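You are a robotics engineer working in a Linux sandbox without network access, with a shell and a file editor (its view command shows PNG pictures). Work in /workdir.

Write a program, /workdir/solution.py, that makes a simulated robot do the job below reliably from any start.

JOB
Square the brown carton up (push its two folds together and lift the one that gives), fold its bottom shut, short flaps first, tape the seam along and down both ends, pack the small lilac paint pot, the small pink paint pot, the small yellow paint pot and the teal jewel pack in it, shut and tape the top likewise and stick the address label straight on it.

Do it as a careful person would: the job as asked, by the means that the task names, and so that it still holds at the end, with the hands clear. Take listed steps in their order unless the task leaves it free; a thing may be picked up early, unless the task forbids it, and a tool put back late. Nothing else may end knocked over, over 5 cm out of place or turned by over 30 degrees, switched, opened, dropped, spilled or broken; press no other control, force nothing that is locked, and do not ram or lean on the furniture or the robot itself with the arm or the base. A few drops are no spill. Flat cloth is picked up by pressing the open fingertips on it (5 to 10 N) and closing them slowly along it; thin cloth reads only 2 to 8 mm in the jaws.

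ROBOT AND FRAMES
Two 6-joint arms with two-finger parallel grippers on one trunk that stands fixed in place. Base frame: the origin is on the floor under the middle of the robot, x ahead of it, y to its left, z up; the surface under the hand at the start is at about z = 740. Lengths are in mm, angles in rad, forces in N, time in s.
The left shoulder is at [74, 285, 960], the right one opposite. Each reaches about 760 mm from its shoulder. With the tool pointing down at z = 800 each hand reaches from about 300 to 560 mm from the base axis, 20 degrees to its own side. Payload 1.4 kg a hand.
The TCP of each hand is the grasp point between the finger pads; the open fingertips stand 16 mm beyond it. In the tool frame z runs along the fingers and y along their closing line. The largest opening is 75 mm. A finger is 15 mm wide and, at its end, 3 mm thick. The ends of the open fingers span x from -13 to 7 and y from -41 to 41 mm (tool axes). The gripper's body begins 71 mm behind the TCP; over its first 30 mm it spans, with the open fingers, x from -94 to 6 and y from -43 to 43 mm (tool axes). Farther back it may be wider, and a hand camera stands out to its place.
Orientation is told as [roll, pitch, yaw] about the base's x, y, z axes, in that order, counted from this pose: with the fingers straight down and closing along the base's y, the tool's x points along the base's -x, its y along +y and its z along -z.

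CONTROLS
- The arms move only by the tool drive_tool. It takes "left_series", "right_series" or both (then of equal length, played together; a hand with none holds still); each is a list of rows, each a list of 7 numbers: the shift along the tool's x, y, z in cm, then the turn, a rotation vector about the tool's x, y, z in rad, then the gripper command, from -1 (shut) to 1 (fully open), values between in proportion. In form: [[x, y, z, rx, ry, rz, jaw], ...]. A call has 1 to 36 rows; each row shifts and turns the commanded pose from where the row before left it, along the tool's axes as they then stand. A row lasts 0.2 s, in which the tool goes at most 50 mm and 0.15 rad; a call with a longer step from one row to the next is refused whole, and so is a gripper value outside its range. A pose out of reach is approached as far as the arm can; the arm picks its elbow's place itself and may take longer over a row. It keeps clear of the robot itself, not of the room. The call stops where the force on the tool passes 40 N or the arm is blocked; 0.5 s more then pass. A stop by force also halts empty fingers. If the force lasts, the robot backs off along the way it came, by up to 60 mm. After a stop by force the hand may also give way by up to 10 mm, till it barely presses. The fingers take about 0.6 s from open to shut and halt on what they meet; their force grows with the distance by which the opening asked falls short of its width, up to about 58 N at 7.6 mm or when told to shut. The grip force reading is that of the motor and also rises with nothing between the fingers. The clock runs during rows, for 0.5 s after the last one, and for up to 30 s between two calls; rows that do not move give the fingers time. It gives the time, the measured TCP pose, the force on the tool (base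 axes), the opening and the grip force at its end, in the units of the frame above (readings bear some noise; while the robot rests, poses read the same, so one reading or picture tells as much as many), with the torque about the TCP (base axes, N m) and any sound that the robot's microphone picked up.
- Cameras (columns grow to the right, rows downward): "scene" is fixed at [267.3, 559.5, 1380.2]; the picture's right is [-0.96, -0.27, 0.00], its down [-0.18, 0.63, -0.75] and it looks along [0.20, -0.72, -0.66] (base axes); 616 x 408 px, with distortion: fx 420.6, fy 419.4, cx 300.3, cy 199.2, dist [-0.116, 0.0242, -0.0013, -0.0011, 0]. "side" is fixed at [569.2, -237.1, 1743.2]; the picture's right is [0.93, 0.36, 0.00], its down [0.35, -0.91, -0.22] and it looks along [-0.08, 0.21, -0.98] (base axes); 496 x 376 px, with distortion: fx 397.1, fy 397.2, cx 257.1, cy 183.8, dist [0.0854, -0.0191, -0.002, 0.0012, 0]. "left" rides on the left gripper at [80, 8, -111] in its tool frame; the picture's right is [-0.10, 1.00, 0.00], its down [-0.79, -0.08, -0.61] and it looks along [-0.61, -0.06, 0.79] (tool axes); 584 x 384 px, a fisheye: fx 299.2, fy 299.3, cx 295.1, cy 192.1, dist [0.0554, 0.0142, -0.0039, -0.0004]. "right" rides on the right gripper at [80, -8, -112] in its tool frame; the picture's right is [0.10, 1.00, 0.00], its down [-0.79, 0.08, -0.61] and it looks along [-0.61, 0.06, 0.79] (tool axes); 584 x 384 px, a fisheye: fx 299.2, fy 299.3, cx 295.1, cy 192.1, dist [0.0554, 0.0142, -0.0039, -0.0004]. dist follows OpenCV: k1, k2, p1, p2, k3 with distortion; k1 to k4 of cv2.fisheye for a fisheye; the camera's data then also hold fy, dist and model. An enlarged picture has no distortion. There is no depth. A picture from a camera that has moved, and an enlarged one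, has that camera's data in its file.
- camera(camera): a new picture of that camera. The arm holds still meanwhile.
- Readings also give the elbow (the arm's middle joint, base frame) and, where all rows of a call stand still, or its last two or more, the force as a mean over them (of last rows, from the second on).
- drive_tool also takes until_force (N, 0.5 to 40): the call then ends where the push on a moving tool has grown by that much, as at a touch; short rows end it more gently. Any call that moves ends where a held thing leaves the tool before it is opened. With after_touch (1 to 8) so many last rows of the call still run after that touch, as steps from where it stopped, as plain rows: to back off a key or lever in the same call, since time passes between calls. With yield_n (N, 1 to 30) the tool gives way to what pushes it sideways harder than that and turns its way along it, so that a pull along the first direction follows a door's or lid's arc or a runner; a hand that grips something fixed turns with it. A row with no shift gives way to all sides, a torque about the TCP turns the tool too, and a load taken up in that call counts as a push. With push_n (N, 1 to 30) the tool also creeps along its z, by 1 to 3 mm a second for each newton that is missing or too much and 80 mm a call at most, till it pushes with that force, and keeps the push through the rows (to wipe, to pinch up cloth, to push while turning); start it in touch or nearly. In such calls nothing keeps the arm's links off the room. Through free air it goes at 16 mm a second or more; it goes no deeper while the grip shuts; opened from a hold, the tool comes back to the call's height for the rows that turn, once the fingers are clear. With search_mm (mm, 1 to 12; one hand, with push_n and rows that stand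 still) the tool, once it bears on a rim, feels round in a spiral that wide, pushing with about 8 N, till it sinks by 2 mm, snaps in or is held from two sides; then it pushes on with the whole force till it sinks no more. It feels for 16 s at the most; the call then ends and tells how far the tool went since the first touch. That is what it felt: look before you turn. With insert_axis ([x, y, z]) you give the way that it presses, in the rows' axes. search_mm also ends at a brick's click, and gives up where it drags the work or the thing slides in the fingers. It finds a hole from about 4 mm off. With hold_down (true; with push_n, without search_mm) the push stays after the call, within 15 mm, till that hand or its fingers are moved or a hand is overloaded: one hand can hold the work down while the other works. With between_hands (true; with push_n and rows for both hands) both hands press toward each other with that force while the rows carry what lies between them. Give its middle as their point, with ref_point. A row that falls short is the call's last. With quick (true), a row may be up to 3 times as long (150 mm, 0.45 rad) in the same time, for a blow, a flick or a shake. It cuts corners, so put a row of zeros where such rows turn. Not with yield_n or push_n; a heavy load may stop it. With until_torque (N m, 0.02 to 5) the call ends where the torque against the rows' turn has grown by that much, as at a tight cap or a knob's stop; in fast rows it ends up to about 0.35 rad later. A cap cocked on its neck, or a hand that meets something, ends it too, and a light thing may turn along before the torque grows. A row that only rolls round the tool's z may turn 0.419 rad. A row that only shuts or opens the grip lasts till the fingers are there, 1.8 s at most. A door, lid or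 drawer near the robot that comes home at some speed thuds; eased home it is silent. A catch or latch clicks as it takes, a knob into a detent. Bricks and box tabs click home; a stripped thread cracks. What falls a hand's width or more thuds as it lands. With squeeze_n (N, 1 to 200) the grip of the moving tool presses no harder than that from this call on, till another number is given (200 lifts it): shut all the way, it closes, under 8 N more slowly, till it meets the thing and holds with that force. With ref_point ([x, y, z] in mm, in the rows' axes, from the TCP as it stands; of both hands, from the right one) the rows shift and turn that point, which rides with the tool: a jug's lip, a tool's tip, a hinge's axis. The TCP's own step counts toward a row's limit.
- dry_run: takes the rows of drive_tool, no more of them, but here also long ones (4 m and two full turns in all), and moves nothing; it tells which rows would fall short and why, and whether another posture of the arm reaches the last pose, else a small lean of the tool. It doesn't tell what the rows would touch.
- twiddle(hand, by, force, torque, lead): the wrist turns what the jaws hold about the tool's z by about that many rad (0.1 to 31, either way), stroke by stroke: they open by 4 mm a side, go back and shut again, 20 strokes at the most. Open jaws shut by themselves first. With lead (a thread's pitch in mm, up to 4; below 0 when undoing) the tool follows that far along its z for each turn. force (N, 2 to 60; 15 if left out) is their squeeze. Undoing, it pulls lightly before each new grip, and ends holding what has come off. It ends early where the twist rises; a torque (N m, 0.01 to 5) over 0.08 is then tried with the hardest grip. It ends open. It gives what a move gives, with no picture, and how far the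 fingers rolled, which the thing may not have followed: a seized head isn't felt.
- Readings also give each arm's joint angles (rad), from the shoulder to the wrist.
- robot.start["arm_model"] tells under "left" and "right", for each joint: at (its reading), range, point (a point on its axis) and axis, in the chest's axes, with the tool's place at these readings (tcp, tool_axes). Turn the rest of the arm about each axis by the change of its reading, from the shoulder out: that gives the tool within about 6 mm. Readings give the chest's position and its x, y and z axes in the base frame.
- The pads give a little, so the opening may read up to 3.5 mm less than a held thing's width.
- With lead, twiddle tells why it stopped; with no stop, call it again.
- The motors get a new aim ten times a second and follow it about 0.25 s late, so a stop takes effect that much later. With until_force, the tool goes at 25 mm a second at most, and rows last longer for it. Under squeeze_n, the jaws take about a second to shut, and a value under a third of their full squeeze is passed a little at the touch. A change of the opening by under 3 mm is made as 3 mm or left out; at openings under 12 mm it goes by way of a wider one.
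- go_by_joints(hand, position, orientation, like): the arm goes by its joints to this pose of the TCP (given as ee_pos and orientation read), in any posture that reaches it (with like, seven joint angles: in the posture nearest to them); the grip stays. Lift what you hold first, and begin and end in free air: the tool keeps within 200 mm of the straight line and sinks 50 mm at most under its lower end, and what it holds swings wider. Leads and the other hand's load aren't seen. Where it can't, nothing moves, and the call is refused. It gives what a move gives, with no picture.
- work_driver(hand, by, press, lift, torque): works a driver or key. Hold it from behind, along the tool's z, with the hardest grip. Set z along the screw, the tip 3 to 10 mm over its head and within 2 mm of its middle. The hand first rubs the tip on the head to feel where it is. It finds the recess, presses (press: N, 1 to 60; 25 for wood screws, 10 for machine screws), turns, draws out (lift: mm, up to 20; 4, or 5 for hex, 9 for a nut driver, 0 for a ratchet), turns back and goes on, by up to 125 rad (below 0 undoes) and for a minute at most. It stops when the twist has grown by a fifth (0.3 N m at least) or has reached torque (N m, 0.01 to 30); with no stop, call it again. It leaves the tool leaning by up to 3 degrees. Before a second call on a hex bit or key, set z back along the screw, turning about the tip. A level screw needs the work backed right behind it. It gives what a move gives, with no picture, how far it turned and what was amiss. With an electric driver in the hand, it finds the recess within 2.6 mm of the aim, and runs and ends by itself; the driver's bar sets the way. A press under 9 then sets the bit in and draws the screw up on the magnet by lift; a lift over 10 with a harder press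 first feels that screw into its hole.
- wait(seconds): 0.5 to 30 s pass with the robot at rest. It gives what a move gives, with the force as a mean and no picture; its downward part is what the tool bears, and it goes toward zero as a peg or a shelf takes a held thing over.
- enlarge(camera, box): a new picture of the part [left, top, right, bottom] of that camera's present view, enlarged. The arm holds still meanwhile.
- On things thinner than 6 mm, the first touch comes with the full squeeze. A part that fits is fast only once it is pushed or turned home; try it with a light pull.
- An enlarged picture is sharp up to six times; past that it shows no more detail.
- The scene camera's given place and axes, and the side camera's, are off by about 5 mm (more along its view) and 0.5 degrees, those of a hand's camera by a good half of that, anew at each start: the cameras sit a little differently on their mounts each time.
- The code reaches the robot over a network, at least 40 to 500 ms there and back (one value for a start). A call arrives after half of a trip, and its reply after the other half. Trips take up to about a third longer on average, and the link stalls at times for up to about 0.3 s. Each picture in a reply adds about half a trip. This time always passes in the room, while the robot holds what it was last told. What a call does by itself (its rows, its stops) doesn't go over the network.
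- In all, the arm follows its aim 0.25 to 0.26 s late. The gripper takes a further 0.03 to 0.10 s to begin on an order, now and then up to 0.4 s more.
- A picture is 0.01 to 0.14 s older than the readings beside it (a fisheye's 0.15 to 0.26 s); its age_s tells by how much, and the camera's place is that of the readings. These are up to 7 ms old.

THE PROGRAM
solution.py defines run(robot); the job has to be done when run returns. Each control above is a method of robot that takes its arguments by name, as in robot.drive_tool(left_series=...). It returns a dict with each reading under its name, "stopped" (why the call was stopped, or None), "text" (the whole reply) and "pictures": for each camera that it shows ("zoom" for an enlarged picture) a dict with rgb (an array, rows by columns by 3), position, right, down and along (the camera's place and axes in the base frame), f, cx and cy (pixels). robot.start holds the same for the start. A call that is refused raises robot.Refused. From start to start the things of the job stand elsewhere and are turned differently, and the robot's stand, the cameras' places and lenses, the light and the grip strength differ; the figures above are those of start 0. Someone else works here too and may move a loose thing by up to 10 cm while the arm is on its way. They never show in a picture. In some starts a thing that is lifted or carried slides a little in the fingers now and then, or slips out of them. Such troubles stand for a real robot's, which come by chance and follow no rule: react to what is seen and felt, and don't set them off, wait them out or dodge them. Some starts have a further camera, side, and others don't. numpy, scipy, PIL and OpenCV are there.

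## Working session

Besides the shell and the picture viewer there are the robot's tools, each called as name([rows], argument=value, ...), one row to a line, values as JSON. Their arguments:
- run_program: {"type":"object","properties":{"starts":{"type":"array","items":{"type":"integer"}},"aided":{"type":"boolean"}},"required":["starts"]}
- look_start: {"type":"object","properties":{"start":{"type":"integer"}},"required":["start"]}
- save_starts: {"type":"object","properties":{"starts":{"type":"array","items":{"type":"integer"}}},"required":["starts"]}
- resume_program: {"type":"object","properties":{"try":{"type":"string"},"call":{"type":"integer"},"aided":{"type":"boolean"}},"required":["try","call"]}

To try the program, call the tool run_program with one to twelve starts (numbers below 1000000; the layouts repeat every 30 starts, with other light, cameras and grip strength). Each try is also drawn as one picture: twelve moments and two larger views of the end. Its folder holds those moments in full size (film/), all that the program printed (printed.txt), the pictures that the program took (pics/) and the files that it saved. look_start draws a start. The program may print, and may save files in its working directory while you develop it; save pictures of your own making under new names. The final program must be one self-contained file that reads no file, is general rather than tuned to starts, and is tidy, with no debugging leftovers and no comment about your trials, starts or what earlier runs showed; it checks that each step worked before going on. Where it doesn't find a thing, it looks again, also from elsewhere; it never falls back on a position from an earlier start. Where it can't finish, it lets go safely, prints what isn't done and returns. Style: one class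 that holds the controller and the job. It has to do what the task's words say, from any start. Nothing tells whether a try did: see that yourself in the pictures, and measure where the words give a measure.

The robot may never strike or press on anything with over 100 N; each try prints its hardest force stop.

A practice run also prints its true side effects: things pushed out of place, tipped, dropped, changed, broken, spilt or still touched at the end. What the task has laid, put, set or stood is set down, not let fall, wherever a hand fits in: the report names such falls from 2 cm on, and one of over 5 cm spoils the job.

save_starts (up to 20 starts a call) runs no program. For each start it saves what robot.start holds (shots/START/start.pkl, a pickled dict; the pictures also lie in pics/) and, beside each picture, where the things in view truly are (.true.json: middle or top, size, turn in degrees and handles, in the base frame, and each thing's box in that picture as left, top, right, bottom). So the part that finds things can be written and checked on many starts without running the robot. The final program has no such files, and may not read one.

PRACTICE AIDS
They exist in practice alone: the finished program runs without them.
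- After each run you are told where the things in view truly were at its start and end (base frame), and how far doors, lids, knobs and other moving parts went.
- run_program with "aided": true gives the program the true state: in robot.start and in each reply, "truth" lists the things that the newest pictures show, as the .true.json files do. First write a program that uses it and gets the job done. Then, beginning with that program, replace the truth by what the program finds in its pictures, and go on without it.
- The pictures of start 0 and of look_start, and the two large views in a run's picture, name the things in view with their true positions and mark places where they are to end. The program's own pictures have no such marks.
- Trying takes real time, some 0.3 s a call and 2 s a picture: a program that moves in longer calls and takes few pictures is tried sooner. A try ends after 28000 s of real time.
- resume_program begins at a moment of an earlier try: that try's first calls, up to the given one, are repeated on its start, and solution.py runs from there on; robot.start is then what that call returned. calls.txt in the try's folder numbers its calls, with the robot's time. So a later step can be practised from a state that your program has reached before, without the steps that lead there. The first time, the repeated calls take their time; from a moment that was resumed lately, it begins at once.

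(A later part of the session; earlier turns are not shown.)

```bash
cd /workdir; cat src/a_math.py src/b_const.py
```

```text
"""Erects, tapes, packs and labels a slotted carton with two soft six-joint arms.

Lengths are in mm, forces in N; angles are in rad unless they go through deg(), turn() or aim().
Poses are (position, rotation) pairs in the true base frame: the arms' joint offsets and flex are
measured with the hand cameras at the start and are taken out in the motion layer.
"""
import contextlib
import functools
import itertools
import math
from collections import namedtuple

import cv2
import numpy as np
from scipy import ndimage, optimize, sparse, spatial
from scipy.spatial.transform import Rotation

# ---------------------------------------------------------------- geometry

deg = math.radians


def vec(*v):
    return np.array(v if len(v) > 1 else v[0], float)


def norm(v):
    return np.linalg.norm(v, axis=-1)


def unit(v):
    return vec(v) / norm(vec(v))[..., None]


def rot(v):
    return Rotation.from_rotvec(vec(v)).as_matrix()


def rot_vector(R):
    return Rotation.from_matrix(R).as_rotvec()


def turn(axis, degrees):
    """Rotation about the x, y or z axis."""
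    c, s = math.cos(deg(degrees)), math.sin(deg(degrees))
    return vec({'x': [[1, 0, 0], [0, c, -s], [0, s, c]], 'y': [[c, 0, s], [0, 1, 0], [-s, 0, c]],
                'z': [[c, -s, 0], [s, c, 0], [0, 0, 1]]}[axis])


def heading(degrees):
    return vec(math.cos(deg(degrees)), math.sin(deg(degrees)), 0)


def bearing(v):
    return math.degrees(math.atan2(v[1], v[0]))


def wrap(degrees, period=360):
    return (degrees + period / 2) % period - period / 2


def skew(v):
    return np.cross(np.eye(3), v[..., None, :])


UP = vec(0, 0, 1)
FINGERS_DOWN = np.diag([-1., 1, -1])


def aim(azimuth, tilt, roll=0):
    """Tool axes with the fingers tilted from straight down toward the azimuth."""
    return turn('z', azimuth) @ turn('y', -tilt) @ FINGERS_DOWN @ turn('z', roll)


def lean(azimuth, sideways, tilt):
    """Like aim(), with the fingers also leaning to the left of the azimuth."""
    return turn('z', azimuth) @ turn('x', sideways) @ aim(0, tilt)


# ---------------------------------------------------------------- the arms

HANDS = ('left', 'right')
SIDE = {'left': 1, 'right': -1}
BASE = {h: vec(60, 300 * SIDE[h], 960) for h in HANDS}
Q_MIN = vec(-2.583, -1.536, 0.035, -1.536, 0.035, -2.059)
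Q_MAX = vec(3.019, 2.059, 3.054, 1.536, 3.107, 2.059)
GAIN = vec(80, 80, 80, 10, 10, 10)                      # servo stiffness, N m / rad
FRICTION = vec(.007, .016, .018, .015, .012, .009)      # rad by which a joint trails its aim
FLEX = np.radians([.03, .03, .03, .3, .3, .3])          # rad / N m that the readings miss
PLAY = deg(.22)                                         # backlash, taken up by the load
LINK_TO_TOOL = vec([[0, 0, 1], [0, 1, 0], [-1, 0, 0]])
Chain = namedtuple('Chain', 'p R origins axes')
Way = namedtuple('Way', 'p R jaw force cargo', defaults=[None] * 5)


def chain(hand, q):
    """Forward kinematics: the tool pose, and a point and the axis of each joint."""
    s, d = -SIDE[hand], np.degrees(q)
    base = BASE[hand]
    R1 = turn('z', s * d[0])
    shoulder = base + R1 @ vec(20, 0, 0)
    elbow = shoulder + R1 @ turn('y', d[1]) @ vec(0, 0, 264)
    wrist = elbow + R1 @ turn('y', d[1] + d[2] - 90) @ vec(245, 0, 60)
    R4 = R1 @ turn('y', d[1] + d[2] + d[3] - 90)
    swivel = wrist + R4 @ vec(74, 0, 0)
    R6 = R4 @ turn('z', s * (90 - d[4])) @ turn('x', s * d[5])
    return Chain(swivel + R6 @ vec(166.3, 0, -44), R6 @ LINK_TO_TOOL,
                 vec(base, shoulder, elbow, wrist, swivel, swivel),
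                 vec(s * UP, R1[:, 1], R1[:, 1], R1[:, 1], -s * R4[:, 2], s * R6[:, 0]))


def inverse(hand, p, R):
    """Inverse kinematics: the joints and their margin to the limits (negative if out of reach)."""
    s = -SIDE[hand]
    w = p + R @ vec(-44, 0, -166.3) - BASE[hand]
    yaw = math.atan2(w[1], w[0])
    M = turn('z', -math.degrees(yaw)) @ R @ LINK_TO_TOOL.T
    pitch = math.atan2(-M[2, 0], M[0, 0])
    pitch += 2 * math.pi * (pitch < -math.pi / 2)
    x, z = math.hypot(w[0], w[1]) - 20 - 74 * math.cos(pitch), w[2] + 74 * math.sin(pitch)
    span, upper, fore = math.hypot(x, z), 264, math.hypot(245, 60)
    lean = math.atan2(x, z) - math.acos(min(1, (upper ** 2 + span ** 2 - fore ** 2) / (2 * upper * span)))
    droop = math.atan2(upper * math.cos(lean) - z, x - upper * math.sin(lean)) + math.atan2(60, 245)
    q = vec(s * yaw, lean, droop - lean + math.pi / 2, pitch - droop,
            math.pi / 2 - s * math.asin(max(-1, min(1, M[1, 0]))), s * math.atan2(-M[1, 2], M[1, 1]))
    return q, min((q - Q_MIN).min(), (Q_MAX - q).min(), (upper + fore - span) / 100)


def joint_torque(c, point, force, joints=6):
    """Torques (N m) with which the first joints exert a force at a point."""
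    return (c.axes * np.cross(point - c.origins, force)).sum(1) / 1000 * (np.arange(6) < joints)


def own_weight(c):
    o = c.origins
    masses = (((o[1] + o[2]) / 2, 14.4, 2), ((o[2] + o[3]) / 2, 9.6, 3), (o[4], 8.5, 4),
              (c.p + c.R @ vec(-27, 0, -98), 8.3, 6))
    return sum(joint_torque(c, point, weight * UP, joints) for point, weight, joints in masses)


def beads(radius, *corners, gap=18):
    """Spheres (x, y, z, radius) strung along a line through the corners."""
    points = np.vstack([np.linspace(a, b, 2 + int(norm(vec(b) - vec(a)) / gap))[:-1]
                        for a, b in zip(corners, corners[1:])] + [corners[-1]])
    return np.c_[points, np.full(len(points), radius)]


FINGER = np.vstack([beads(1, (6, 1.5, 15), (6, 8, -10), (6, 29, -50), (-50, 29, -50), (-3, 1.5, 15)),
                    beads(1, (-3, 1.5, 15), (-50, 1.5, -35), (-94, 1.5, -49), (-94, 14, -55))])
PALM = np.vstack([beads(12, (-5, 34, -74), (-83, 34, -74), (-83, -34, -74), (-5, -34, -74), (-5, 34, -74)),
                  beads(15, (-80, 0, -74), (-80, 0, -102)), beads(30, (-46, 0, -100), (-46, 0, -175), gap=30),
                  beads(6, (0, 0, -122), (70, 0, -122), gap=10), beads(16, (86, -6, -123), (86, 6, -123))])


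def gripper(jaw, cargo=None):
    """Spheres that cover a hand with what it holds, in tool axes."""
    finger = FINGER + vec(0, jaw / 2, 0, 0)
    return np.vstack([finger, finger * vec(1, -1, 1, 1), PALM] + ([] if cargo is None else [cargo]))


def body(c, jaw, cargo=None):
    """Spheres that cover an arm from the elbow on."""
    hand = gripper(jaw, cargo)
    o, axis = c.origins, np.cross(c.origins[4] - c.origins[3], c.axes[3]) / 74
    share = np.linspace(0, 1, 8)[:, None]
    arm = np.vstack([o[2] + (o[3] - o[2]) * share, (o[3] + o[4]) / 2 + axis * 20, o[4], o[4] + axis * 55])
    return np.vstack([np.c_[c.p + hand[:, :3] @ c.R.T, hand[:, 3]], np.c_[arm, np.full(len(arm), 38)]])


Block = namedtuple('Block', 'centre R half')


def block(origin, R, low, high):
    return Block(origin + R @ (vec(low) + vec(high)) / 2, R, (vec(high) - vec(low)) / 2)


def clearance(spheres, thing):
    """How far each sphere keeps off a block."""
    beyond = abs((spheres[..., :3] - thing.centre) @ thing.R) - thing.half
    return norm(np.maximum(beyond, 0)) + np.minimum(beyond.max(-1), 0) - spheres[..., 3]


def room(spheres, blocks):
    """How far some spheres keep off each of some blocks."""
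    if not blocks:
        return np.zeros(0)
    centre, R, half = (np.array(part) for part in zip(*blocks))
    beyond = abs((spheres[:, :3] - centre[:, None]) @ R) - half[:, None]
    outside = np.maximum(beyond, 0)
    return (np.sqrt((outside * outside).sum(-1)) + np.minimum(beyond.max(-1), 0) - spheres[:, 3]).min(1)


def shell(blocks):
    """Points, as spheres without a radius, all round some blocks."""
    rings = [(b, [(x, y, z) * b.half for x, y in ((1, 1), (1, -1), (-1, -1), (-1, 1), (1, 1))])
             for b in blocks for z in (-.9, 0, 1)]
    return np.vstack([np.c_[b.centre + ring[:, :3] @ b.R.T, ring[:, 3]]
                      for b, corners in rings for ring in [beads(0, *corners, gap=25)]])


# ---------------------------------------------------------------- pictures

TABLE = 740.0


View = namedtuple('View', 'name rgb at R f centre dist fisheye tint', defaults=[None])


def make_view(name, pic):
    return View(name, pic['rgb'], vec(pic['position']), np.c_[pic['right'], pic['down'], pic['along']],
                vec(pic['f'], pic.get('fy', pic['f'])), vec(pic['cx'], pic['cy']),
                vec(pic.get('dist', np.zeros(5))), pic.get('model') == 'fisheye')


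def distort(d, xy):
    x, y = xy[..., 0], xy[..., 1]
    r2 = np.minimum(x * x + y * y, 2)
    k = 1 + r2 * (d[0] + r2 * (d[1] + r2 * d[4]))
    return np.stack([x * k + 2 * d[2] * x * y + d[3] * (r2 + 2 * x * x),
                     y * k + d[2] * (r2 + 2 * y * y) + 2 * d[3] * x * y], -1)


def bulge(d, angle):
    a2 = np.minimum(angle * angle, 2.5)
    return 1 + a2 * (d[0] + a2 * (d[1] + a2 * (d[2] + a2 * d[3])))


def project(view, points):
    """Pixels of points (any leading shape)."""
    v = (vec(points) - view.at) @ view.R
    if view.fisheye:
        r = norm(v[..., :2]) + 1e-9
        angle = np.arctan2(r, v[..., 2])
        xy = v[..., :2] * (angle * bulge(view.dist, angle) / r)[..., None]
    else:
        xy = distort(view.dist, np.clip(v[..., :2] / np.maximum(v[..., 2:], 1), -3, 3))
    return view.centre + view.f * xy


def sight(view, pixels):
    """Unit rays of pixels in the camera's axes."""
    xy = (vec(pixels) - view.centre) / view.f
    if view.fisheye:
        angle = r = norm(xy) + 1e-9
        for _ in range(10):
            angle = r / bulge(view.dist, angle)
        return np.concatenate([xy * (np.sin(angle) / r)[..., None], np.cos(angle)[..., None]], -1)
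    plain = xy
    for _ in range(15):
        plain = plain + xy - distort(view.dist, plain)
    return unit(np.concatenate([plain, np.ones_like(plain[..., :1])], -1))


def grid(origin, across, down, width, height):
    """Points of a raster on a plane, as rows by columns by 3."""
    u, v = np.meshgrid(np.arange(int(width)), np.arange(int(height)))
    return origin + u[..., None] * across + v[..., None] * down


def lookup(image, pixels, mode=cv2.INTER_LINEAR):
    return cv2.remap(image, pixels.astype(np.float32), None, mode)


def disc(radius):
    return cv2.getStructuringElement(cv2.MORPH_ELLIPSE, (2 * radius + 1,) * 2)


# ---------------------------------------------------------------- hands and things

GOODS = ('lilac pot', 'pink pot', 'yellow pot', 'jewel pack')
OPEN = 75.0
FINGERTIPS = vec([7, -38.5, 15.3], [7, 38.5, 15.3])     # as a hand camera sees the open ones
TIP_CORNERS = vec([(x, y, 16) for x in (-4, 7) for y in (-2.5, 2.5)])
CHEST = block(np.zeros(3), np.eye(3), (-200, -440, 780), (168, 440, 865))
SHOULDER = {h: block(BASE[h], np.eye(3), (-52, -52, -100), (52, 52, 70)) for h in HANDS}
PARK = {h: Way(vec(215, 385 * SIDE[h], 1020), aim(0, 12)) for h in HANDS}
SURVEY = {
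    'left': [[.43, .52, 1.35, .71, 2.29, -.28], [.65, -.37, 2.29, .6, 2.1, -1.39],
             [.18, .41, 2.66, -1.34, 1.64, -1.84], [-.17, -.12, 1.73, 1.08, 1.18, .99],
             [.74, -.3, 2.6, .19, 2.13, 1.3], [-.15, .57, 2.24, -.96, .66, 1.5],
             [-.41, -.43, 2.53, .67, .66, -.94], [-.28, .81, 1.29, .96, .31, -.84]],
    'right': [[-.17, .23, 2.06, .7, .53, .36], [.07, .01, 2.75, -.88, .53, 1.69],
              [.59, -.4, 2.08, .74, 1.48, 1.54], [0, 1, .95, 1.09, .37, .18],
              [-.43, -.14, 2.86, -.68, .49, -1.89], [.83, -.01, 2.78, -.66, 2.13, -1.55],
              [-.12, -.2, 1.81, 1.11, 1.12, -1.8], [.4, .47, 1.1, .95, 1.68, -.52]]}
# Spread of the errors: shift and turn of a fixed camera or an arm's base; for an arm also its
# joint offsets and the shift and turn of its camera.
HAND_SPREAD = vec([6] * 3 + [.008, .008, .002] + [.015] * 3 + [.04] * 3 + [3] * 3 + [.005] * 3)
FIXED_SPREAD = vec([7] * 3 + [.009] * 3)


WORK = vec(400, 20)                                     # where both arms work best
STILL = np.zeros(3)
SLACK = 8                                               # by which the blank slides up to the left fingertip
AMPLE = 14                                              # mm of room that are enough for any move


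def tip_at(point, R, force=STILL, jaw=0):
    return Way(vec(point) - 16 * R[:, 2], R, jaw, vec(force))


def touch(point, R, toward, force=STILL, jaw=0):
    """The way whose fingertip bears on a face at the point, coming at it along toward."""
    weight = np.exp(TIP_CORNERS @ (toward @ R) / 1.5)
    return Way(vec(point) - R @ (weight @ TIP_CORNERS / weight.sum()), R, jaw, vec(force))


def shifted(way, shift, **changes):
    return way._replace(p=way.p + shift, **changes)


def carried(place, ways):
    """Ways given in a thing's frame, in the base frame."""
    G = turn('z', place.yaw)
    return [way._replace(p=place.at + G @ way.p, R=G @ way.R, force=G @ way.force) for way in ways]


def towed(way, start, end, drag=0):
    """Ways that take a hand along with a thing from one place to another, in the frame of the first."""
    shift, swing = (end.at - start.at) @ turn('z', start.yaw), end.yaw - start.yaw
    ways = [carried(Place(shift * share, swing * share), [way])[0] for share in np.linspace(0, 1, 5)]
    return [w._replace(force=w.force + drag * unit(ways[-1].p - way.p + 1e-6)) for w in ways]


def hinged(inward, angle):
    """For a flap folded inward by an angle: the direction from its hinge to its edge, and that of folding on."""
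    sin, cos = math.sin(deg(angle)), math.cos(deg(angle))
    return inward * sin + UP * cos, inward * cos - UP * sin


def beside(R, out):
    """Whether a shut hand with its fingertip on a wall keeps clear of that wall."""
    spheres = gripper(0)
    points = (spheres[:, :3] - 16 * UP) @ R.T
    return (points @ out - spheres[:, 3] + 7 > .12 * norm(points)).all()


class Trouble(Exception):
    """A step cannot be done."""
```

```bash
cd /workdir; cat src/c_motion.py src/f_plan.py
```

```text
class Packer:
    """The controller and the job."""

    def __init__(self, robot):
        self.robot = robot
        self.reply = robot.start
        self.fixed = [name for name in robot.start['pictures'] if name not in HANDS]
        self.error = {name: np.zeros(18 if name in HANDS else 6) for name in (*HANDS, *self.fixed)}
        self.mount, self.clear, self.command, self.goal, self.bias = {}, {}, {}, {}, {}
        self.load = dict.fromkeys(HANDS)
        self.contact = dict.fromkeys(HANDS, 10 * UP)
        self.cargo = dict.fromkeys(HANDS)
        self.places, self.things, self.packed, self.heard = {}, {}, {}, ''
        self.gun_grip = HANDLE, aim(180, 0)
        for hand in HANDS:
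            p, R = self.reading(hand)
            view = make_view(hand, robot.start['pictures'][hand])
            self.mount[hand] = (view.at - p) @ R, R.T @ view.R
            self.goal[hand] = Way(jaw=OPEN)
            self.adopt(hand)

    # ------------------------------------------------------------ motion

    def call(self, control, **arguments):
        reply = getattr(self.robot, control)(**arguments)
        if 'left_ee_pos' in reply:
            self.reply = reply
            self.heard += ''.join(line for line in reply['text'].splitlines() if line.startswith('heard'))
        return reply

    def reading(self, hand):
        angles = Rotation.from_euler('xyz', self.reply[hand + '_orientation'])
        return vec(self.reply[hand + '_ee_pos']), angles.as_matrix() @ FINGERS_DOWN

    def width(self, hand):
        return self.reply[hand + '_width']

    def joints(self, hand):
        """The joints as read, and the torques that they bear."""
        q = inverse(hand, *self.reading(hand))[0]
        beyond = inverse(hand, *self.command[hand])[0] - q
        return q, own_weight(chain(hand, q)) + GAIN * (beyond - np.clip(beyond, -FRICTION, FRICTION) * .7)

    @staticmethod
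    def deviation(error, torque):
        """True joint angles less those read."""
        return error[6:12] - FLEX * torque - PLAY * np.tanh(torque / GAIN / .01)

    def true_pose(self, hand, joints, error):
        p, R = chain(hand, joints[0] + self.deviation(error, joints[1]))[:2]
        return BASE[hand] + error[:3] + rot(error[3:6]) @ (p - BASE[hand]), rot(error[3:6]) @ R

    def pose(self, hand):
        return self.true_pose(hand, self.joints(hand), self.error[hand])

    def solve(self, hand, pose):
        """The true joint angles for a pose, and their margin."""
        shift, tilt = self.error[hand][:3], rot(self.error[hand][3:6])
        return inverse(hand, BASE[hand] + (pose[0] - BASE[hand] - shift) @ tilt, tilt.T @ pose[1])

    def adopt(self, hand, known=True):
        """Take the place where a hand stands as its goal; unless it is known to be so, command it first."""
        self.command[hand] = self.reading(hand)
        if not known:
            with contextlib.suppress(self.robot.Refused):
                self.call('go_by_joints', hand=hand, position=self.reply[hand + '_ee_pos'],
                          orientation=self.reply[hand + '_orientation'])
        self.bias[hand] = np.zeros(6)
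        self.goal[hand] = Way(*self.pose(hand), self.goal[hand].jaw, np.zeros(3))

    def order(self, hand, q, bias, force):
        """The pose to command so that the arm truly stands at q while it exerts the force."""
        c = chain(hand, q)
        torque = joint_torque(c, c.p + c.R @ self.contact[hand], force)
        if self.load[hand]:
            weight, centre = self.load[hand]
            torque = torque + joint_torque(c, c.p + c.R @ centre, weight * UP)
        q = q + bias + torque / GAIN - self.deviation(self.error[hand], own_weight(c) + torque)
        return chain(hand, np.clip(q, Q_MIN + .004, Q_MAX - .004))[:2]

    @staticmethod
    def between(hand, a, b, count, by_joints=False):
        """So many even steps from pose a to pose b."""
        shares = np.arange(1, count + 1) / count
        if by_joints:
            qa, qb = inverse(hand, *a[:2])[0], inverse(hand, *b[:2])[0]
            return [chain(hand, qa + (qb - qa) * s)[:2] for s in shares[:-1]] + [tuple(b[:2])]
        w = rot_vector(a[1].T @ b[1])
        return [(a[0] + (b[0] - a[0]) * s, a[1] @ rot(w * s)) for s in shares]

    @staticmethod
    def stride(a, b, step, swing):
        return max(norm(b[0] - a[0]) / step, norm(rot_vector(a[1].T @ b[1])) / swing)

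    def move(self, left=None, right=None, step=25, swing=.1, by_joints=False, hold=0, **options):
        """Lead the hands together through their waypoints; returns why they stopped, if they did."""
        routes = {h: w if isinstance(w, list) else [w] for h, w in zip(HANDS, (left, right)) if w is not None}
        paths = {h: [self.goal[h]] for h in routes}
        for i in range(max(map(len, routes.values()))):
            ends = {h: Way(*(old if new is None else new
                             for new, old in zip(Way(*route[min(i, len(route) - 1)]), paths[h][-1])))
                    for h, route in routes.items()}
            count = max(1, *(math.ceil(norm(ends[h].force - paths[h][-1].force) / 3) for h in routes))
            while True:
                legs = {h: self.between(h, paths[h][-1], ends[h], count, by_joints) for h in routes}
                excess = max(self.stride(a, b, step, swing)
                             for h in routes for a, b in zip([paths[h][-1]] + legs[h], legs[h]))
                if excess <= 1.001:
                    break
                count = max(count + 1, int(count * excess))
            for h in routes:
                forces = np.linspace(paths[h][-1].force, ends[h].force, count + 1)[1:]
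                paths[h] += [Way(*pose, ends[h].jaw, force) for pose, force in zip(legs[h], forces)]
        plans = {}
        for h, path in paths.items():
            path += [path[-1]] * hold
            solved = [self.solve(h, way) for way in path]
            if min(margin for _, margin in solved[1:]) < min(solved[0][1], 0) - .06:
                raise Trouble(f'a pose is out of the {h} arm\'s reach')
            bias, plans[h] = self.bias[h], []
            for (before, _), (q, _), way in zip(solved, solved[1:], path[1:]):
                bias = np.clip(bias + 4 * (q - before), np.minimum(bias, -FRICTION), np.maximum(bias, FRICTION))
                plans[h].append((self.order(h, q, bias, way.force), way, bias))
        return self.play(plans, **options)

    def play(self, plans, **options):
        """Send planned commands as rows, in as many calls as they take."""
        rows, states = {h: [] for h in plans}, {h: [] for h in plans}
        now = dict(self.command)
        for steps in zip(*plans.values()):
            count = 1 + int(max(self.stride(now[h], step[0], 49, .147) for h, step in zip(plans, steps)))
            for h, (command, way, bias) in zip(plans, steps):
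                for pose in self.between(h, now[h], command, count):
                    p, R = now[h]
                    rows[h].append(np.r_[(pose[0] - p) @ R / 10, rot_vector(R.T @ pose[1]),
                                         np.clip(2 * way.jaw / OPEN - 1, -1, 1)].tolist())
                    states[h].append((pose, way, bias))
                    now[h] = pose
        for first in range(0, len(rows[h]), 36):
            reply = self.call('drive_tool', **{h + '_series': rows[h][first:first + 36] for h in plans}, **options)
            for h in plans:
                self.command[h], self.goal[h], self.bias[h] = states[h][first:first + 36][-1]
            known = 'commanded pose is now' in reply['text']
            if reply['stopped'] or known or 'out of reach' in reply['text']:
                for h in plans:
                    self.adopt(h, known)
                return reply['stopped'] or 'ended early'
        return None

    def settle(self, *hands, tolerance=1.5, tries=2):
        """Work off what friction leaves between free hands and their goals."""
        for _ in range(tries):
            plans = {}
            for h in hands:
                way, pose = self.goal[h], self.pose(h)
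                if self.stride(pose, way, tolerance, .012) > 1:
                    q, bias = self.solve(h, way)[0], self.bias[h]
                    lack = q - self.solve(h, pose)[0]
                    bias = bias + np.clip(3 * lack, np.minimum(-FRICTION - bias, lack), np.maximum(FRICTION - bias, lack))
                    bias = np.clip(bias, -4 * FRICTION, 4 * FRICTION)
                    plans[h] = [(self.order(h, q, bias, way.force), way, bias)] * 2
            if not plans:
                return
            self.play(plans)

    def swing_to(self, left=None, right=None, hold=0):
        return self.move(left, right, step=45, swing=.14, by_joints=True, hold=hold)

    def spheres(self, hand, c, way):
        return body(c, self.goal[hand].jaw if way.jaw is None else way.jaw, self.cargo[hand] if way.cargo is None else way.cargo)

    def gaps(self, hand, q, way, ignore=()):
        """Room (mm) that a posture leaves to the table, the robot itself and each thing."""
        other, c = HANDS[hand == 'left'], chain(hand, q)
        own = self.spheres(hand, c, way)
        tips = 'table' in ignore and (own[:, :3] - c.p) @ c.R[:, 2] > -55
        gaps = [(own[:, 2] - own[:, 3] + 28 * tips).min() - TABLE, clearance(own, CHEST).min() + 5,
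                clearance(own[:-11], SHOULDER[hand]).min() + 14]
        if other not in ignore:
            theirs = self.spheres(other, chain(other, self.solve(other, self.goal[other])[0]), Way())
            gaps.append((spatial.distance.cdist(own[:, :3], theirs[:, :3]) - own[:, 3:] - theirs[:, 3]).min())
        return np.r_[gaps, room(own, [b for name, blocks in self.things.items() if name not in ignore for b in blocks])]

    def ease(self, hand, ways, ignore=(), floor=-math.inf):
        """The least room that some poses leave, with 0.01 rad to a joint's limit counted as 1 mm.

        It is not worked out in full once it falls to the floor.
        """
        least, postures = math.inf, []
        for way in ways:
            q, margin = self.solve(hand, way)
            least = min(least, 100 * margin - 100 * (margin < 0))
            postures.append(q)
            if least <= floor:
                return least
        for q, way in zip(postures, ways):
            least = min(least, self.gaps(hand, q, way, ignore).min())
            if least <= floor:
                break
        return least

    def route(self, hand, way):
        """Waypoints that lead a hand to a pose round everything known."""
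        now = self.goal[hand]
        wide = Way(jaw=max(now.jaw, way.jaw or 0))
        start, end = self.solve(hand, now)[0], self.solve(hand, way)[0]
        need = np.minimum(22, np.minimum(self.gaps(hand, start, wide), self.gaps(hand, end, wide)) - 3)

        def free(a, b):
            count = 2 + int(abs((b - a) * vec(1, 1, 1, .6, .5, .4)).max() / .03)
            shares = (np.arange(count) * .618 + .5) % 1
            return all((self.gaps(hand, a + (b - a) * s, wide) >= need).all() for s in shares)

        def pose_of(q):
            return Way(*self.true_pose(hand, (q, np.zeros(6)), np.r_[self.error[hand][:6], np.zeros(6)]), way.jaw)

        if free(start, end):
            return [way]
        rng = np.random.default_rng(0)
        seen = [start], [end]
        for k in range(1500):
            middle = (start, end, (start + end) / 2)[k % 3]
            q = np.clip(middle + rng.normal(size=6) * min(.15 + k / 300, .9) + vec(0, -.2, 0, 0, 0, 0), Q_MIN + .1, Q_MAX - .1)
            if (self.gaps(hand, q, wide) < need).any():
                continue
            for side in (0, 1):
                if free(seen[side][0], q):
                    for mate in sorted(seen[1 - side], key=lambda m: norm(m - q) + norm(m - seen[1 - side][0]))[:4]:
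                        if free(q, mate):
                            vias = (mate, q) if side else (q, mate)
                            return [pose_of(via) for via in vias if via is not start and via is not end] + [way]
                    seen[side].append(q)
        raise Trouble(f'the {hand} arm finds no way round the things on the table')

    def travel(self, hold=0, **ways):
        """Take one hand after the other to its pose, first the one whose pose is freer of the other arm."""
        for hand, way in sorted(ways.items(), key=lambda item: -self.gaps(item[0], self.solve(*item)[0], item[1])[3]):
            for _ in range(3):
                if not self.swing_to(**{hand: self.route(hand, way)}, hold=hold):
                    break
            else:
                raise Trouble(f'the {hand} arm is held up on its way')

    def grip(self, hand, jaw, **options):
        return self.move(**{hand: Way(jaw=jaw)}, hold=4, **options)

    def begin(self):
        """Make the commanded poses known, then clear the table's view."""
        for h in HANDS:
            self.adopt(h, False)
        self.swing_to(**PARK)

    # ------------------------------------------------------------ planning
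    # A recipe gives, for a hand and a style, some legs: lists of ways in the frame of the thing worked on.
    # A task holds a recipe and the styles to choose from for each hand that takes part.

    def styled(self, hand, place, recipe, styles, ignore, floor=-math.inf):
        """The legs of the first style that leaves a hand ample room, or else of the best, and that room."""
        best = None
        for style in styles:
            legs = [carried(place, leg) for leg in recipe(hand, *style)]
            value = self.ease(hand, sum(legs, []), ignore, floor)
            if value > floor:
                best, floor = legs, value
            if floor >= AMPLE:
                break
        return best, floor

    def rehearse(self, name, place, tasks, ignore=(), floor=-math.inf):
        """The least room that some tasks leave with the thing at that place, and the spheres that the arms pass."""
        least, passed = math.inf, [np.zeros((0, 4))]
        for task in tasks:
            for h, (recipe, styles) in task.items():
                legs, value = self.styled(h, place, recipe, styles, (name, 'table', *HANDS, *ignore), floor)
                if legs is None:
                    return floor, None
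                least = min(least, value)
                passed += [self.spheres(h, chain(h, self.solve(h, way)[0]), way) for way in sum(legs, [])]
        return least, np.vstack(passed)

    @staticmethod
    def on_the_way(name, start, end, sweep, count=5):
        """The blocks of a thing at some places between two; at the last it also sweeps so far ahead."""
        change = np.r_[(end.at - start.at)[:2], end.yaw - start.yaw, np.zeros(len(start.shape))]
        way = [blocks_of(name, nudged(start, change * share)) for share in np.linspace(0, 1, count)]
        return way[:-1] + [way[-1] + blocks_of(name, end._replace(at=end.at + sweep * heading(end.yaw))) * (sweep > 0)]

    def in_the_way(self, passed, blocks):
        """Those of the goods that stand in the way of some spheres and blocks, the nearest first."""
        names = [name for name in GOODS if name in self.things and
                 min(room(passed, self.things[name]).min(), room(shell(self.things[name]), blocks).min(initial=99)) < 10]
        return sorted(names, key=lambda name: norm(self.middle(name) - BASE['right']))

    def choose_station(self, name, ideal, swings, tasks, feet, sweep, bonus, reach=150):
        """A place near the ideal one at which a thing stands firm and the tasks can be done, and the room left."""
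        now = self.places[name]
        fixtures = [CHEST] + [b for other, blocks in self.things.items() if other not in (name, *GOODS) for b in blocks]
        steps = np.arange(-reach, reach + 1, 25)
        wishes = [(math.hypot(x, y, 3 * swing), now._replace(at=ideal.at + vec(x, y, 0), yaw=ideal.yaw + swing))
                  for x, y, swing in itertools.product(steps, steps, swings) if math.hypot(x, y) <= reach]
        wishes.append((math.hypot(norm(now.at - ideal.at), 3 * (now.yaw - ideal.yaw)) - bonus, now))
        best, least = None, 600
        for cost, place in sorted(wishes, key=lambda wish: wish[0]):
            floor = AMPLE - (least - cost) / 15
            value = min(AMPLE, self.inset(place.at + feet @ turn('z', place.yaw).T).min())
            if value > floor:
                way = self.on_the_way(name, now, place, sweep)
                first, *rest = (room(shell(blocks), fixtures) for blocks in way)
                value = min(value, rest[-1].min() + 5, (np.min(rest, 0) - np.minimum(first, 5)).min() * 3 + AMPLE + 6)
            if value > floor:
                left, passed = self.rehearse(name, place, tasks, GOODS, floor)
                value = min(value, left)
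            if value > floor:
                cost += 15 * (AMPLE - value) + 50 * len(self.in_the_way(passed, sum(way, [])))
                if cost < least:
                    best, least = (place, value), cost
        if best is None:
            raise Trouble(f'there is no room on the table to work on the {name}')
        return best

    def approach(self, name, task, ignore=()):
        """Take the hands to the start of a task and look again from there; returns each hand's legs."""
        for _ in range(4):
            place, plan = self.places[name], {}
            for h, (recipe, choice) in task.items():
                plan[h], value = self.styled(h, place, recipe, choice, (name, 'table', *HANDS, *ignore))
                if value < -15:
                    raise Trouble(f'the {h} hand cannot get at the {name}')
            for h in HANDS:
                if h not in task and self.cargo[h] is None:
                    self.stand_by(h)
            self.travel(hold=4, **{h: legs[0][0] for h, legs in plan.items()})
            now = self.track(self.pictures_of(self.middle(name)), name)
            if now is None:
                now = self.inspect(name, [h for h in HANDS if self.cargo[h] is None])
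                if norm(now.at - place.at) < 8 and abs(now.yaw - place.yaw) < 4:
                    self.travel(**{h: legs[0][0] for h, legs in plan.items()})
            self.note(name, now)
            if norm(now.at - place.at) < 8 and abs(now.yaw - place.yaw) < 4:
                return self.moved_along(plan, place, now)
        raise Trouble(f'the {name} does not stay put')

    @staticmethod
    def moved_along(plan, old, new):
        change = Place(new.at - turn('z', new.yaw - old.yaw) @ old.at, new.yaw - old.yaw)
        return {h: [carried(change, leg) for leg in legs] for h, legs in plan.items()}

    def stand_by(self, hand):
        if self.stride(self.goal[hand], PARK[hand], 20, .2) > 1:
            self.travel(**{hand: PARK[hand]._replace(jaw=OPEN)})

    def follow(self, plan, leg, hands=HANDS, **options):
        """Play one leg of a plan."""
        return self.move(**{h: legs[leg] for h, legs in plan.items() if h in hands}, **options)
```

```bash
cd /workdir; cat src/e_find.py src/g_goods.py src/i_fold.py
```

```text
    # ------------------------------------------------------------ keeping track of things

    def inset(self, points):
        """How far points lie inside the table's near and side edges."""
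        own = (points - self.table.at) @ turn('z', self.table.yaw)
        return np.minimum(own[..., 0], np.minimum(own[..., 1], self.table.shape[0] - own[..., 1]))

    def note(self, name, place):
        self.places[name], self.things[name] = place, blocks_of(name, place)
        return place

    def forget(self, name):
        self.things.pop(name, None)
        return self.places.pop(name)

    def search(self, views, name, allowed=True):
        """Find a thing anywhere on the table."""
        kind = KINDS[name]
        for guess in scout(views, kind.marks, kind.yaws, (self.inset(MAP) > 10) & allowed):
            if guess.match > .05:
                place = fit(views, kind.model, guess._replace(shape=(2,) * (name == 'blank')), (5, *kind.spread))
                if place.match > {'card': .15, 'label': .2}.get(name, .45) and place.doubt[:2].max() < 3:
                    return place
        return None

    def map_table(self, shots):
        """Find the table and everything on it, and level the calibration by them."""
        shots, found = [self.tinted(shot) for shot in shots], {}
        small = ('tape gun', 'label', *GOODS)
        for names, reaches in ((small[:1], (20, 14, 10, 7, 5, 4)), (small, (8, 6, 4, 3, 3)), ((*small, 'blank', 'card'), ())):
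            views = [self.place(shot) for shot in shots]
            self.table = table_frame(views)
            found.update((name, place) for name in names if name not in found
                         for place in [self.search(views, name)] if place)
            self.level(shots, found, reaches)
        for name, place in found.items():
            self.note(name, fit(views, KINDS[name].model, place, (2, *KINDS[name].spread)))
        corner, axes, width = self.table.at, turn('z', self.table.yaw), self.table.shape[0]
        self.things['room'] = [block(corner, axes, (-900, -500, 0), (1500, -45, 2000))]
        beside = ((MAP - corner) @ axes)[(votes(views, 'teal', TABLE + 20) > .3) & (self.inset(MAP) < 0)]
        beside = beside[(beside[:, 0] > 0) & (beside[:, 1] > width)]
        if len(beside) > 100:
            low, high = np.percentile(beside, (1, 99), 0)
            self.things['room'].append(block(corner, axes, (*low[:2] - 10, 0), (*high[:2] + 10, TABLE + 45)))
        for h in HANDS:
            self.goal[h] = Way(*self.pose(h), *self.goal[h][2:])

    def pictures_of(self, point):
        """Views from the fixed cameras, and from the hand cameras that face a point."""
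        names = list(self.fixed)
        for h in HANDS:
            (p, R), (offset, axes) = self.pose(h), self.mount[h]
            if unit(point - p - R @ offset) @ R @ axes[:, 2] > .55:
                names.append(h)
        return [self.look(name) for name in names]

    def watch(self, hand, point, distance, aside=0):
        """Take a hand to where its camera has a clear view of a point."""
        offset, axes = self.mount[hand]
        ahead, ways = bearing(point - BASE[hand]) + aside, []
        for share, tilt, swing in itertools.product((1, .8, 1.25, 1.6), (25, 10, 40, 55, 0), (0, 20, -20, 40, -40)):
            R = aim(ahead - SIDE[hand] * swing, tilt)
            ways.append(Way(point - R @ (axes @ unit((0, -.3, 1)) * distance * share + offset), R, OPEN, STILL))
            if self.ease(hand, ways[-1:], floor=25) > 25:
                return self.travel(hold=4, **{hand: ways[-1]})
        return self.travel(hold=4, **{hand: PARK[hand]})

    def middle(self, name):
        blocks = self.things[name]
        return np.mean([b.centre for b in blocks], 0)

    def track(self, views, name):
        """A thing's place in some views: where it was last, or else near there. None if it is not made out."""
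        kind, last = KINDS[name], self.places[name]

        def sure(place):
            return place and place.match > (.3 if name == 'label' else .5) and place.doubt[:2].max() < 1.5

        place = fit(views, kind.model, last, (6, *kind.spread))
        if name == 'blank' and place.match < .75:
            starts = [last._replace(shape=(opening,)) for opening in (2, 12, 25, 40, 55, 70, 85)]
            last = place = max((fit(views, kind.model, start, (14, 6, 6)) for start in starts), key=lambda p: p.match)
        if not sure(place) and name in ('blank', 'carton'):
            lump = [('brown', TABLE + 12 + (self.middle(name)[2] - TABLE) * .8, np.vstack([ring(35), ring(75)]))]
            peak = next(scout(views, lump, [0], (self.inset(MAP) > 0) & (norm(MAP - last.at) < 280))).at - self.middle(name)
            starts = [nudged(last, np.r_[xy, yaw, np.zeros(len(last.shape))]) for yaw in (0, -20, 20, -40, 40)
                      for xy in np.vstack([(0, 0), peak[:2], peak[:2] + ring(45, count=6)])]
            stiff = np.r_[30, 15, np.minimum(kind.spread[1:], 2)]
            place = max((fit(views, kind.model, start, stiff) for start in starts), key=lambda p: p.match)
            place = fit(views, kind.model, place, (6, *kind.spread))
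        elif not sure(place):
            place = self.search(views, name, norm(MAP - last.at) < 260)
        return place if sure(place) else None

    def locate(self, name, hands=HANDS):
        """Measure a thing's place anew; where that fails, some hands go to look from elsewhere."""
        for aside in (0, 35, -35, None):
            place = self.track(self.pictures_of(self.middle(name)), name)
            if place:
                return self.note(name, place)
            if aside is not None:
                for h in hands:
                    self.watch(h, self.middle(name), 400, aside)
        raise Trouble(f'the {name} is not to be seen')

    def inspect(self, name, hands=HANDS):
        """Step back and measure a thing's place."""
        for h in hands:
            self.watch(h, self.middle(name), 400)
        return self.locate(name, hands)

    def seek(self, name):
        """Look all over the right half of the table for a thing that has not been seen."""
        for x, y in ((200, 150), (400, 150), (120, 330), (300, 380), (150, 750), (400, 750)):
            point = self.table.at + turn('z', self.table.yaw) @ vec(x, y, TABLE)
            self.watch('right' if y < 500 else 'left', point, 330)
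            place = self.search(self.pictures_of(point), name)
            if place:
                return self.note(name, place)
        raise Trouble(f'the {name} is nowhere to be seen')

    # ------------------------------------------------------------ the goods

    @staticmethod
    def grasping(hand, name, azimuth, tilt, sideways=0):
        R = lean(azimuth, sideways, tilt)
        way = Way(UP * (757 if name == 'jewel pack' else 769), R, 64, STILL)
        above = shifted(way, UP * 55 - R[:, 2] * 15)
        return [above], [shifted(way, UP * 30)], [way], [shifted(way, UP * 22, jaw=0)]

    def grasps(self, name, place):
        """The styles in which to take a thing, the most upright first."""
        ahead = bearing(place.at - BASE['right']) - place.yaw
        if name == 'jewel pack':
            square = ahead - wrap(ahead, 180)
            styles = itertools.product([square + d for d in (0, 15, -15, 30, -30)] + [square + 180], range(0, 61, 8), (0, 12, -12))
            cost = lambda azimuth, tilt, sideways: tilt + 1.5 * abs(wrap(azimuth, 180)) + 1.5 * abs(sideways)
        else:
            styles = itertools.product([ahead + d for d in range(-75, 76, 15)], range(0, 65, 6), [0])
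            cost = lambda azimuth, tilt, sideways: tilt + .15 * abs(azimuth - ahead)
        return [(name, *style) for style in sorted(styles, key=lambda style: cost(*style))]

    def take(self, name, depth=0):
        """Pick up one of the goods; returns its axes in the hand's."""
        for _ in range(4):
            if name not in self.places:
                self.seek(name)
            self.stand_by('left')
            self.watch('right', self.middle(name), 230)
            place = self.locate(name, ['right'])
            task = {'right': (self.grasping, self.grasps(name, place))}
            if depth < 2:
                self.clear_for(name, task, depth + 1)
            plan = self.approach(name, task)
            self.follow(plan, 1, step=15)
            self.settle('right')
            self.follow(plan, 2, step=8)
            self.settle('right', tries=1)
            self.grip('right', 0, squeeze_n=14)
            place, (p, R) = self.places[name], self.pose('right')
            if 36 < self.width('right') < 52:
                if name == 'jewel pack':
                    place = place._replace(yaw=place.yaw + wrap(bearing(R[:, 1]) - 90 - place.yaw, 180))
                place = place._replace(at=place.at - R[:, 1] * (1, 1, 0) * ((self.middle(name) - p) @ R[:, 1]))
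                self.hold = hold_of(name, place, (p, R))
                self.cargo['right'] = self.hold[1]
                self.things.pop(name)
                self.follow(plan, 3, step=8, hold=2)
                if self.holds(name):
                    return R.T @ turn('z', place.yaw)
            else:
                self.grip('right', 64)
                self.follow(plan, 0, step=15)
        raise Trouble(f'the {name} does not come up')

    def holds(self, name):
        """Whether the right hand still has it; if not, it is taken to lie under the hand."""
        if self.width('right') > 30:
            return True
        self.cargo['right'] = None
        self.move(right=shifted(self.goal['right'], UP * 50, jaw=OPEN))
        self.note(name, self.places[name]._replace(at=self.goal['right'].p * (1, 1, 0)))
        return False

    def let_go(self, name, place):
        self.grip('right', 58)
        self.cargo['right'] = None
        self.note(name, place)

    def free_spots(self, name, passed, blocks, toward):
        """Places for one of the goods, out of the way of some spheres and blocks, the handiest first."""
        spots = MAP[::5, ::5].reshape(-1, 3)
        reach = norm((spots - BASE['right'])[:, :2])
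        spots = spots[(self.inset(spots) > 42) & (reach > 200) & (reach < 620)]
        probes = np.c_[spots + UP * 760, np.full(len(spots), 42 if name == 'jewel pack' else 24)]
        others = [CHEST] + [b for other, parts in self.things.items() if other != name for b in parts]
        gap = np.min([clearance(probes, b) for b in others + blocks], 0)
        low = passed[passed[:, 2] - passed[:, 3] < 800]
        if len(low):
            gap = np.minimum(gap, (spatial.distance.cdist(probes[:, :2], low[:, :2]) - low[:, 3]).min(1) - probes[:, 3])
        reach = norm((spots - BASE['right'])[:, :2])
        cost = (4 * np.maximum(55 - gap, 0) + 2 * np.maximum(reach - 440, 0) + 2 * np.maximum(290 - reach, 0)
                + 3 * np.maximum(270 - norm(spots - vec(*WORK, 0)), 0) + .2 * norm(spots - toward))
        return [spots[k] for k in np.argsort(cost) if gap[k] > 15][:60]

    def relocate(self, name, passed, blocks, depth=0):
        """Set one of the goods down elsewhere, within easy reach."""
        for _ in range(3):
            axes = self.take(name, depth)
            old, R, offset = self.places[name], self.pose('right')[1], self.hold[0]

            def setting(hand, spot, swing):
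                G = turn('z', bearing(spot - BASE[hand]) - bearing(old.at - BASE[hand]) + swing) @ R
                way = Way(spot + UP * TABLE - G @ offset, G, 0, STILL, np.zeros((0, 4)))
                return [shifted(way, UP * 55)], [shifted(way, UP * 14)], [shifted(way, UP * 1.5)], [shifted(way, UP * 50, jaw=58)]

            styles = itertools.product(self.free_spots(name, passed, blocks, old.at) + [old.at], (0, 30, -30, 60, -60))
            plan = {'right': self.styled('right', Place(STILL, 0), setting, styles, ('table', *HANDS))[0]}
            if self.convey(name, plan['right'][0][0]):
                self.follow(plan, 1, step=12)
                self.settle('right', tries=1)
                self.follow(plan, 2, step=5)
                p, R = self.pose('right')
                self.let_go(name, Place((p + R @ offset) * (1, 1, 0), bearing(R @ axes[:, 0])))
                return self.follow(plan, 3, step=15)
        raise Trouble(f'the {name} keeps slipping')

    def convey(self, name, way):
        """Carry what the right hand holds to a pose; False if it is lost on the way."""
        self.move(right=shifted(self.goal['right'], UP * 35), step=12)
        for via in self.route('right', way):
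            for _ in range(3):
                if not self.holds(name):
                    return False
                if not self.move(right=via, step=30, by_joints=True):
                    break
        return self.holds(name)

    def make_room(self, passed, blocks, depth=0, spare=None):
        for name in self.in_the_way(passed, blocks):
            if name != spare:
                self.relocate(name, passed, blocks, depth)

    def clear_for(self, name, task, depth=0):
        if self.rehearse(name, self.places[name], [task])[0] < 3:
            self.make_room(self.rehearse(name, self.places[name], [task], GOODS)[1], [], depth, spare=name)

    def position(self, name, mover, ideal, swings, tasks, feet, sweep=0):
        """Clear a place at which some tasks can be done, and have the mover bring a thing there."""
        for bonus in (70, 110, 160, 250):
            station = self.choose_station(name, ideal, swings, tasks, feet, sweep, bonus)[0]
            self.make_room(self.rehearse(name, station, tasks, GOODS)[1],
                           sum(self.on_the_way(name, self.places[name], station, sweep, 9), []))
            if station is self.places[name]:
                return
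            mover(station)

    # ------------------------------------------------------------ moving the carton and folding its flaps

    @staticmethod
    def pinches(out, ahead):
        """Tool axes for a fingertip on a wall that faces out, the handiest first."""
        styles = itertools.product(range(-60, 61, 20), (0, 25, -25, 45, -45, 55, -55, 65, -65), range(-15, 76, 15))
        styles = sorted(styles, key=lambda style: abs(style[0]) + abs(style[1]) + abs(style[2] - 30))
        return [R for swing, sideways, tilt in styles for R in [lean(ahead + swing, sideways, tilt)] if beside(R, out)]

    def bring(self, station):
        """Pinch the carton between a fingertip of each hand and slide it to its place, in stages if it turns far."""
        def sliding(hand, out, R):
            way = touch(out * (113.5, 78.5, 0) + UP * min(now.shape[0] - 28, 840), R, -out, -4.5 * out)
            ways, away = towed(way, self.places['carton'], end, .4 + .2 * len(self.packed)), turn('z', end.yaw - now.yaw) @ out
            return ([shifted(way, 45 * out + 15 * UP, force=STILL)], [shifted(way, 12 * out, force=STILL)], [way], ways,
                    [shifted(ways[-1], gap * away, force=STILL) for gap in (0, 40)])

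        def task(wall):
            outs = {h: SIDE[h] * heading(wall) for h in HANDS}
            return {h: (sliding, [(out, R) for R in self.pinches(out, bearing((now.at + end.at) / 2 - BASE[h]) - yaw)])
                    for h, out in outs.items()}

        for stages in range(1 + int(abs(station.yaw - self.places['carton'].yaw) / 42), 0, -1):
            now = self.places['carton']
            end = now._replace(at=now.at + (station.at - now.at) / stages, yaw=now.yaw + (station.yaw - now.yaw) / stages)
            yaw = (now.yaw + end.yaw) / 2
            tasks = [task(wall) for wall in sorted((0, 90, 180), key=lambda wall: abs(wall + yaw - 90))[:2]]
            best = max(tasks, key=lambda task: min(AMPLE, self.rehearse('carton', now, [task], GOODS)[0]))
            self.clear_for('carton', best)
            plan = self.approach('carton', best)
            self.follow(plan, 1, step=15)
            self.settle(*HANDS, tries=1)
            self.follow(plan, 2, step=4, hold=2)
            self.follow(plan, 3, step=9, swing=.05, hold=2)
            self.follow(plan, 4, step=12)
            self.note('carton', end)
            self.locate('carton')

    def set_up(self, yaw, swings, tasks, at=WORK, overhang=15, sweep=0):
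        """Have the carton stand where some tasks can be done."""
        feet = np.c_[lattice((overhang - 114, 114 - overhang), (overhang - 79, 79 - overhang)), np.zeros(4)]
        self.position('carton', self.bring, Place(vec(*at, 0), yaw), swings, tasks, feet, sweep)

    def expect(self, short, long):
        place = self.places['carton']
        self.note('carton', place._replace(shape=(*place.shape[:2], long, short, long, short)))

    def tucking(self, hand, swing):
        """A fingertip takes a short flap over and on down, so that it springs back no higher than level."""
        side, rim = SIDE[hand], self.places['carton'].shape[0]

        def push(angle, force=0, gap=0):
            out, on = hinged(vec(-side, 0, 0), angle)
            R = aim(90 + 90 * side + swing, np.interp(angle, (90, 120, 150), (50, 32, 15)))
            return touch(vec(111.8 * side, 0, rim - 4) + 60 * out - (2 + gap) * on, R, on, force * on)

        return ([shifted(push(0, gap=40), 15 * UP)], [push(0, gap=10)],
                [push(a, min(5, 2 + a / 8)) for a in (0, 20, 45, 70, 90, 105, 120, 135, 150)],
                [push(a) for a in (135, 120, 105, 90, 60)] + [shifted(push(0, gap=25), 30 * UP)])

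    def fold_shorts(self):
        task = {h: (self.tucking, [(-swing * SIDE[h],) for swing in (0, -5, -10)]) for h in HANDS}
        self.set_up(90, (0, -5, 5, -10, 10, 15), [task])
        for _ in range(3):
            plan = self.approach('carton', task)
            self.follow(plan, 1, step=15)
            self.settle(*HANDS, tries=1)
            self.follow(plan, 2, step=8, hold=10)
            behind = max((self.goal[h].p - self.pose(h)[0]) @ unit(plan[h][2][-1].force) for h in HANDS)
            self.follow(plan, 3, step=14)
            self.expect(90, 0)
            self.locate('carton')
            if behind < 8:
                return
        raise Trouble('the short flaps do not go down')

    def edging(self, hand, azimuth):
        """Level fingers bear on a long flap's edge and draw it over."""
        side, rim = SIDE[hand], self.places['carton'].shape[0]

        def edge(angle):
            out, on = hinged(vec(0, -side, 0), angle)
            R = aim(azimuth, np.interp(angle, (0, 50, 90), (92, 86, 78)))
            point = vec(15 * side, 77 * side, rim) + FLAP * out - on * 1.7 * min(angle / 30, 1)
            return Way(point - R @ vec(7, 0, 3), R, 0, on * 7.5 * min(1, angle / 8) - out * np.interp(angle, (0, 20, 70), (11, 9, 0)))

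        first, last = edge(0), edge(90)
        return ([shifted(first, 48 * UP, force=STILL)], [shifted(first, 9 * UP, force=STILL)], [first],
                [edge(a) for a in (8, 16, 26, 38, 50, 62, 76, 90)],
                [shifted(last, shift, force=STILL) for shift in (20 * UP, 75 * UP, vec(0, 70 * side, 95))])

    def fold_longs(self, later, sweep):
        """Crease both long flaps shut together; they spring back about half way. False if they jam."""
        task = {h: (self.edging, [(azimuth,) for azimuth in azimuths])
                for h, azimuths in zip(HANDS, ((-90, -78, -102, -66), (66, 53, 78)))}
        self.set_up(25, range(-12, 25, 6), [task, *later], sweep=sweep)
        for _ in range(2):
            plan = self.approach('carton', task)
            self.follow(plan, 1, step=15, hold=1)
            self.settle(*HANDS)
            self.follow(plan, 2, hold=1)
            self.follow(plan, 3, step=6, hold=10)
            self.follow(plan, 4, step=14)
            self.expect(90, 47)
            views, place = self.pictures_of(self.middle('carton')), self.places['carton']
            starts = [place._replace(shape=(*place.shape[:2], right, 90, left, 90)) for right in (47, 5) for left in (47, 5)]
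            self.note('carton', max((fit(views, standing_carton, start, (6, *KINDS['carton'].spread)) for start in starts),
                                    key=lambda place: place.match))
            if min(self.inspect('carton').shape[2::2]) > 30:
                return True
        return False
```

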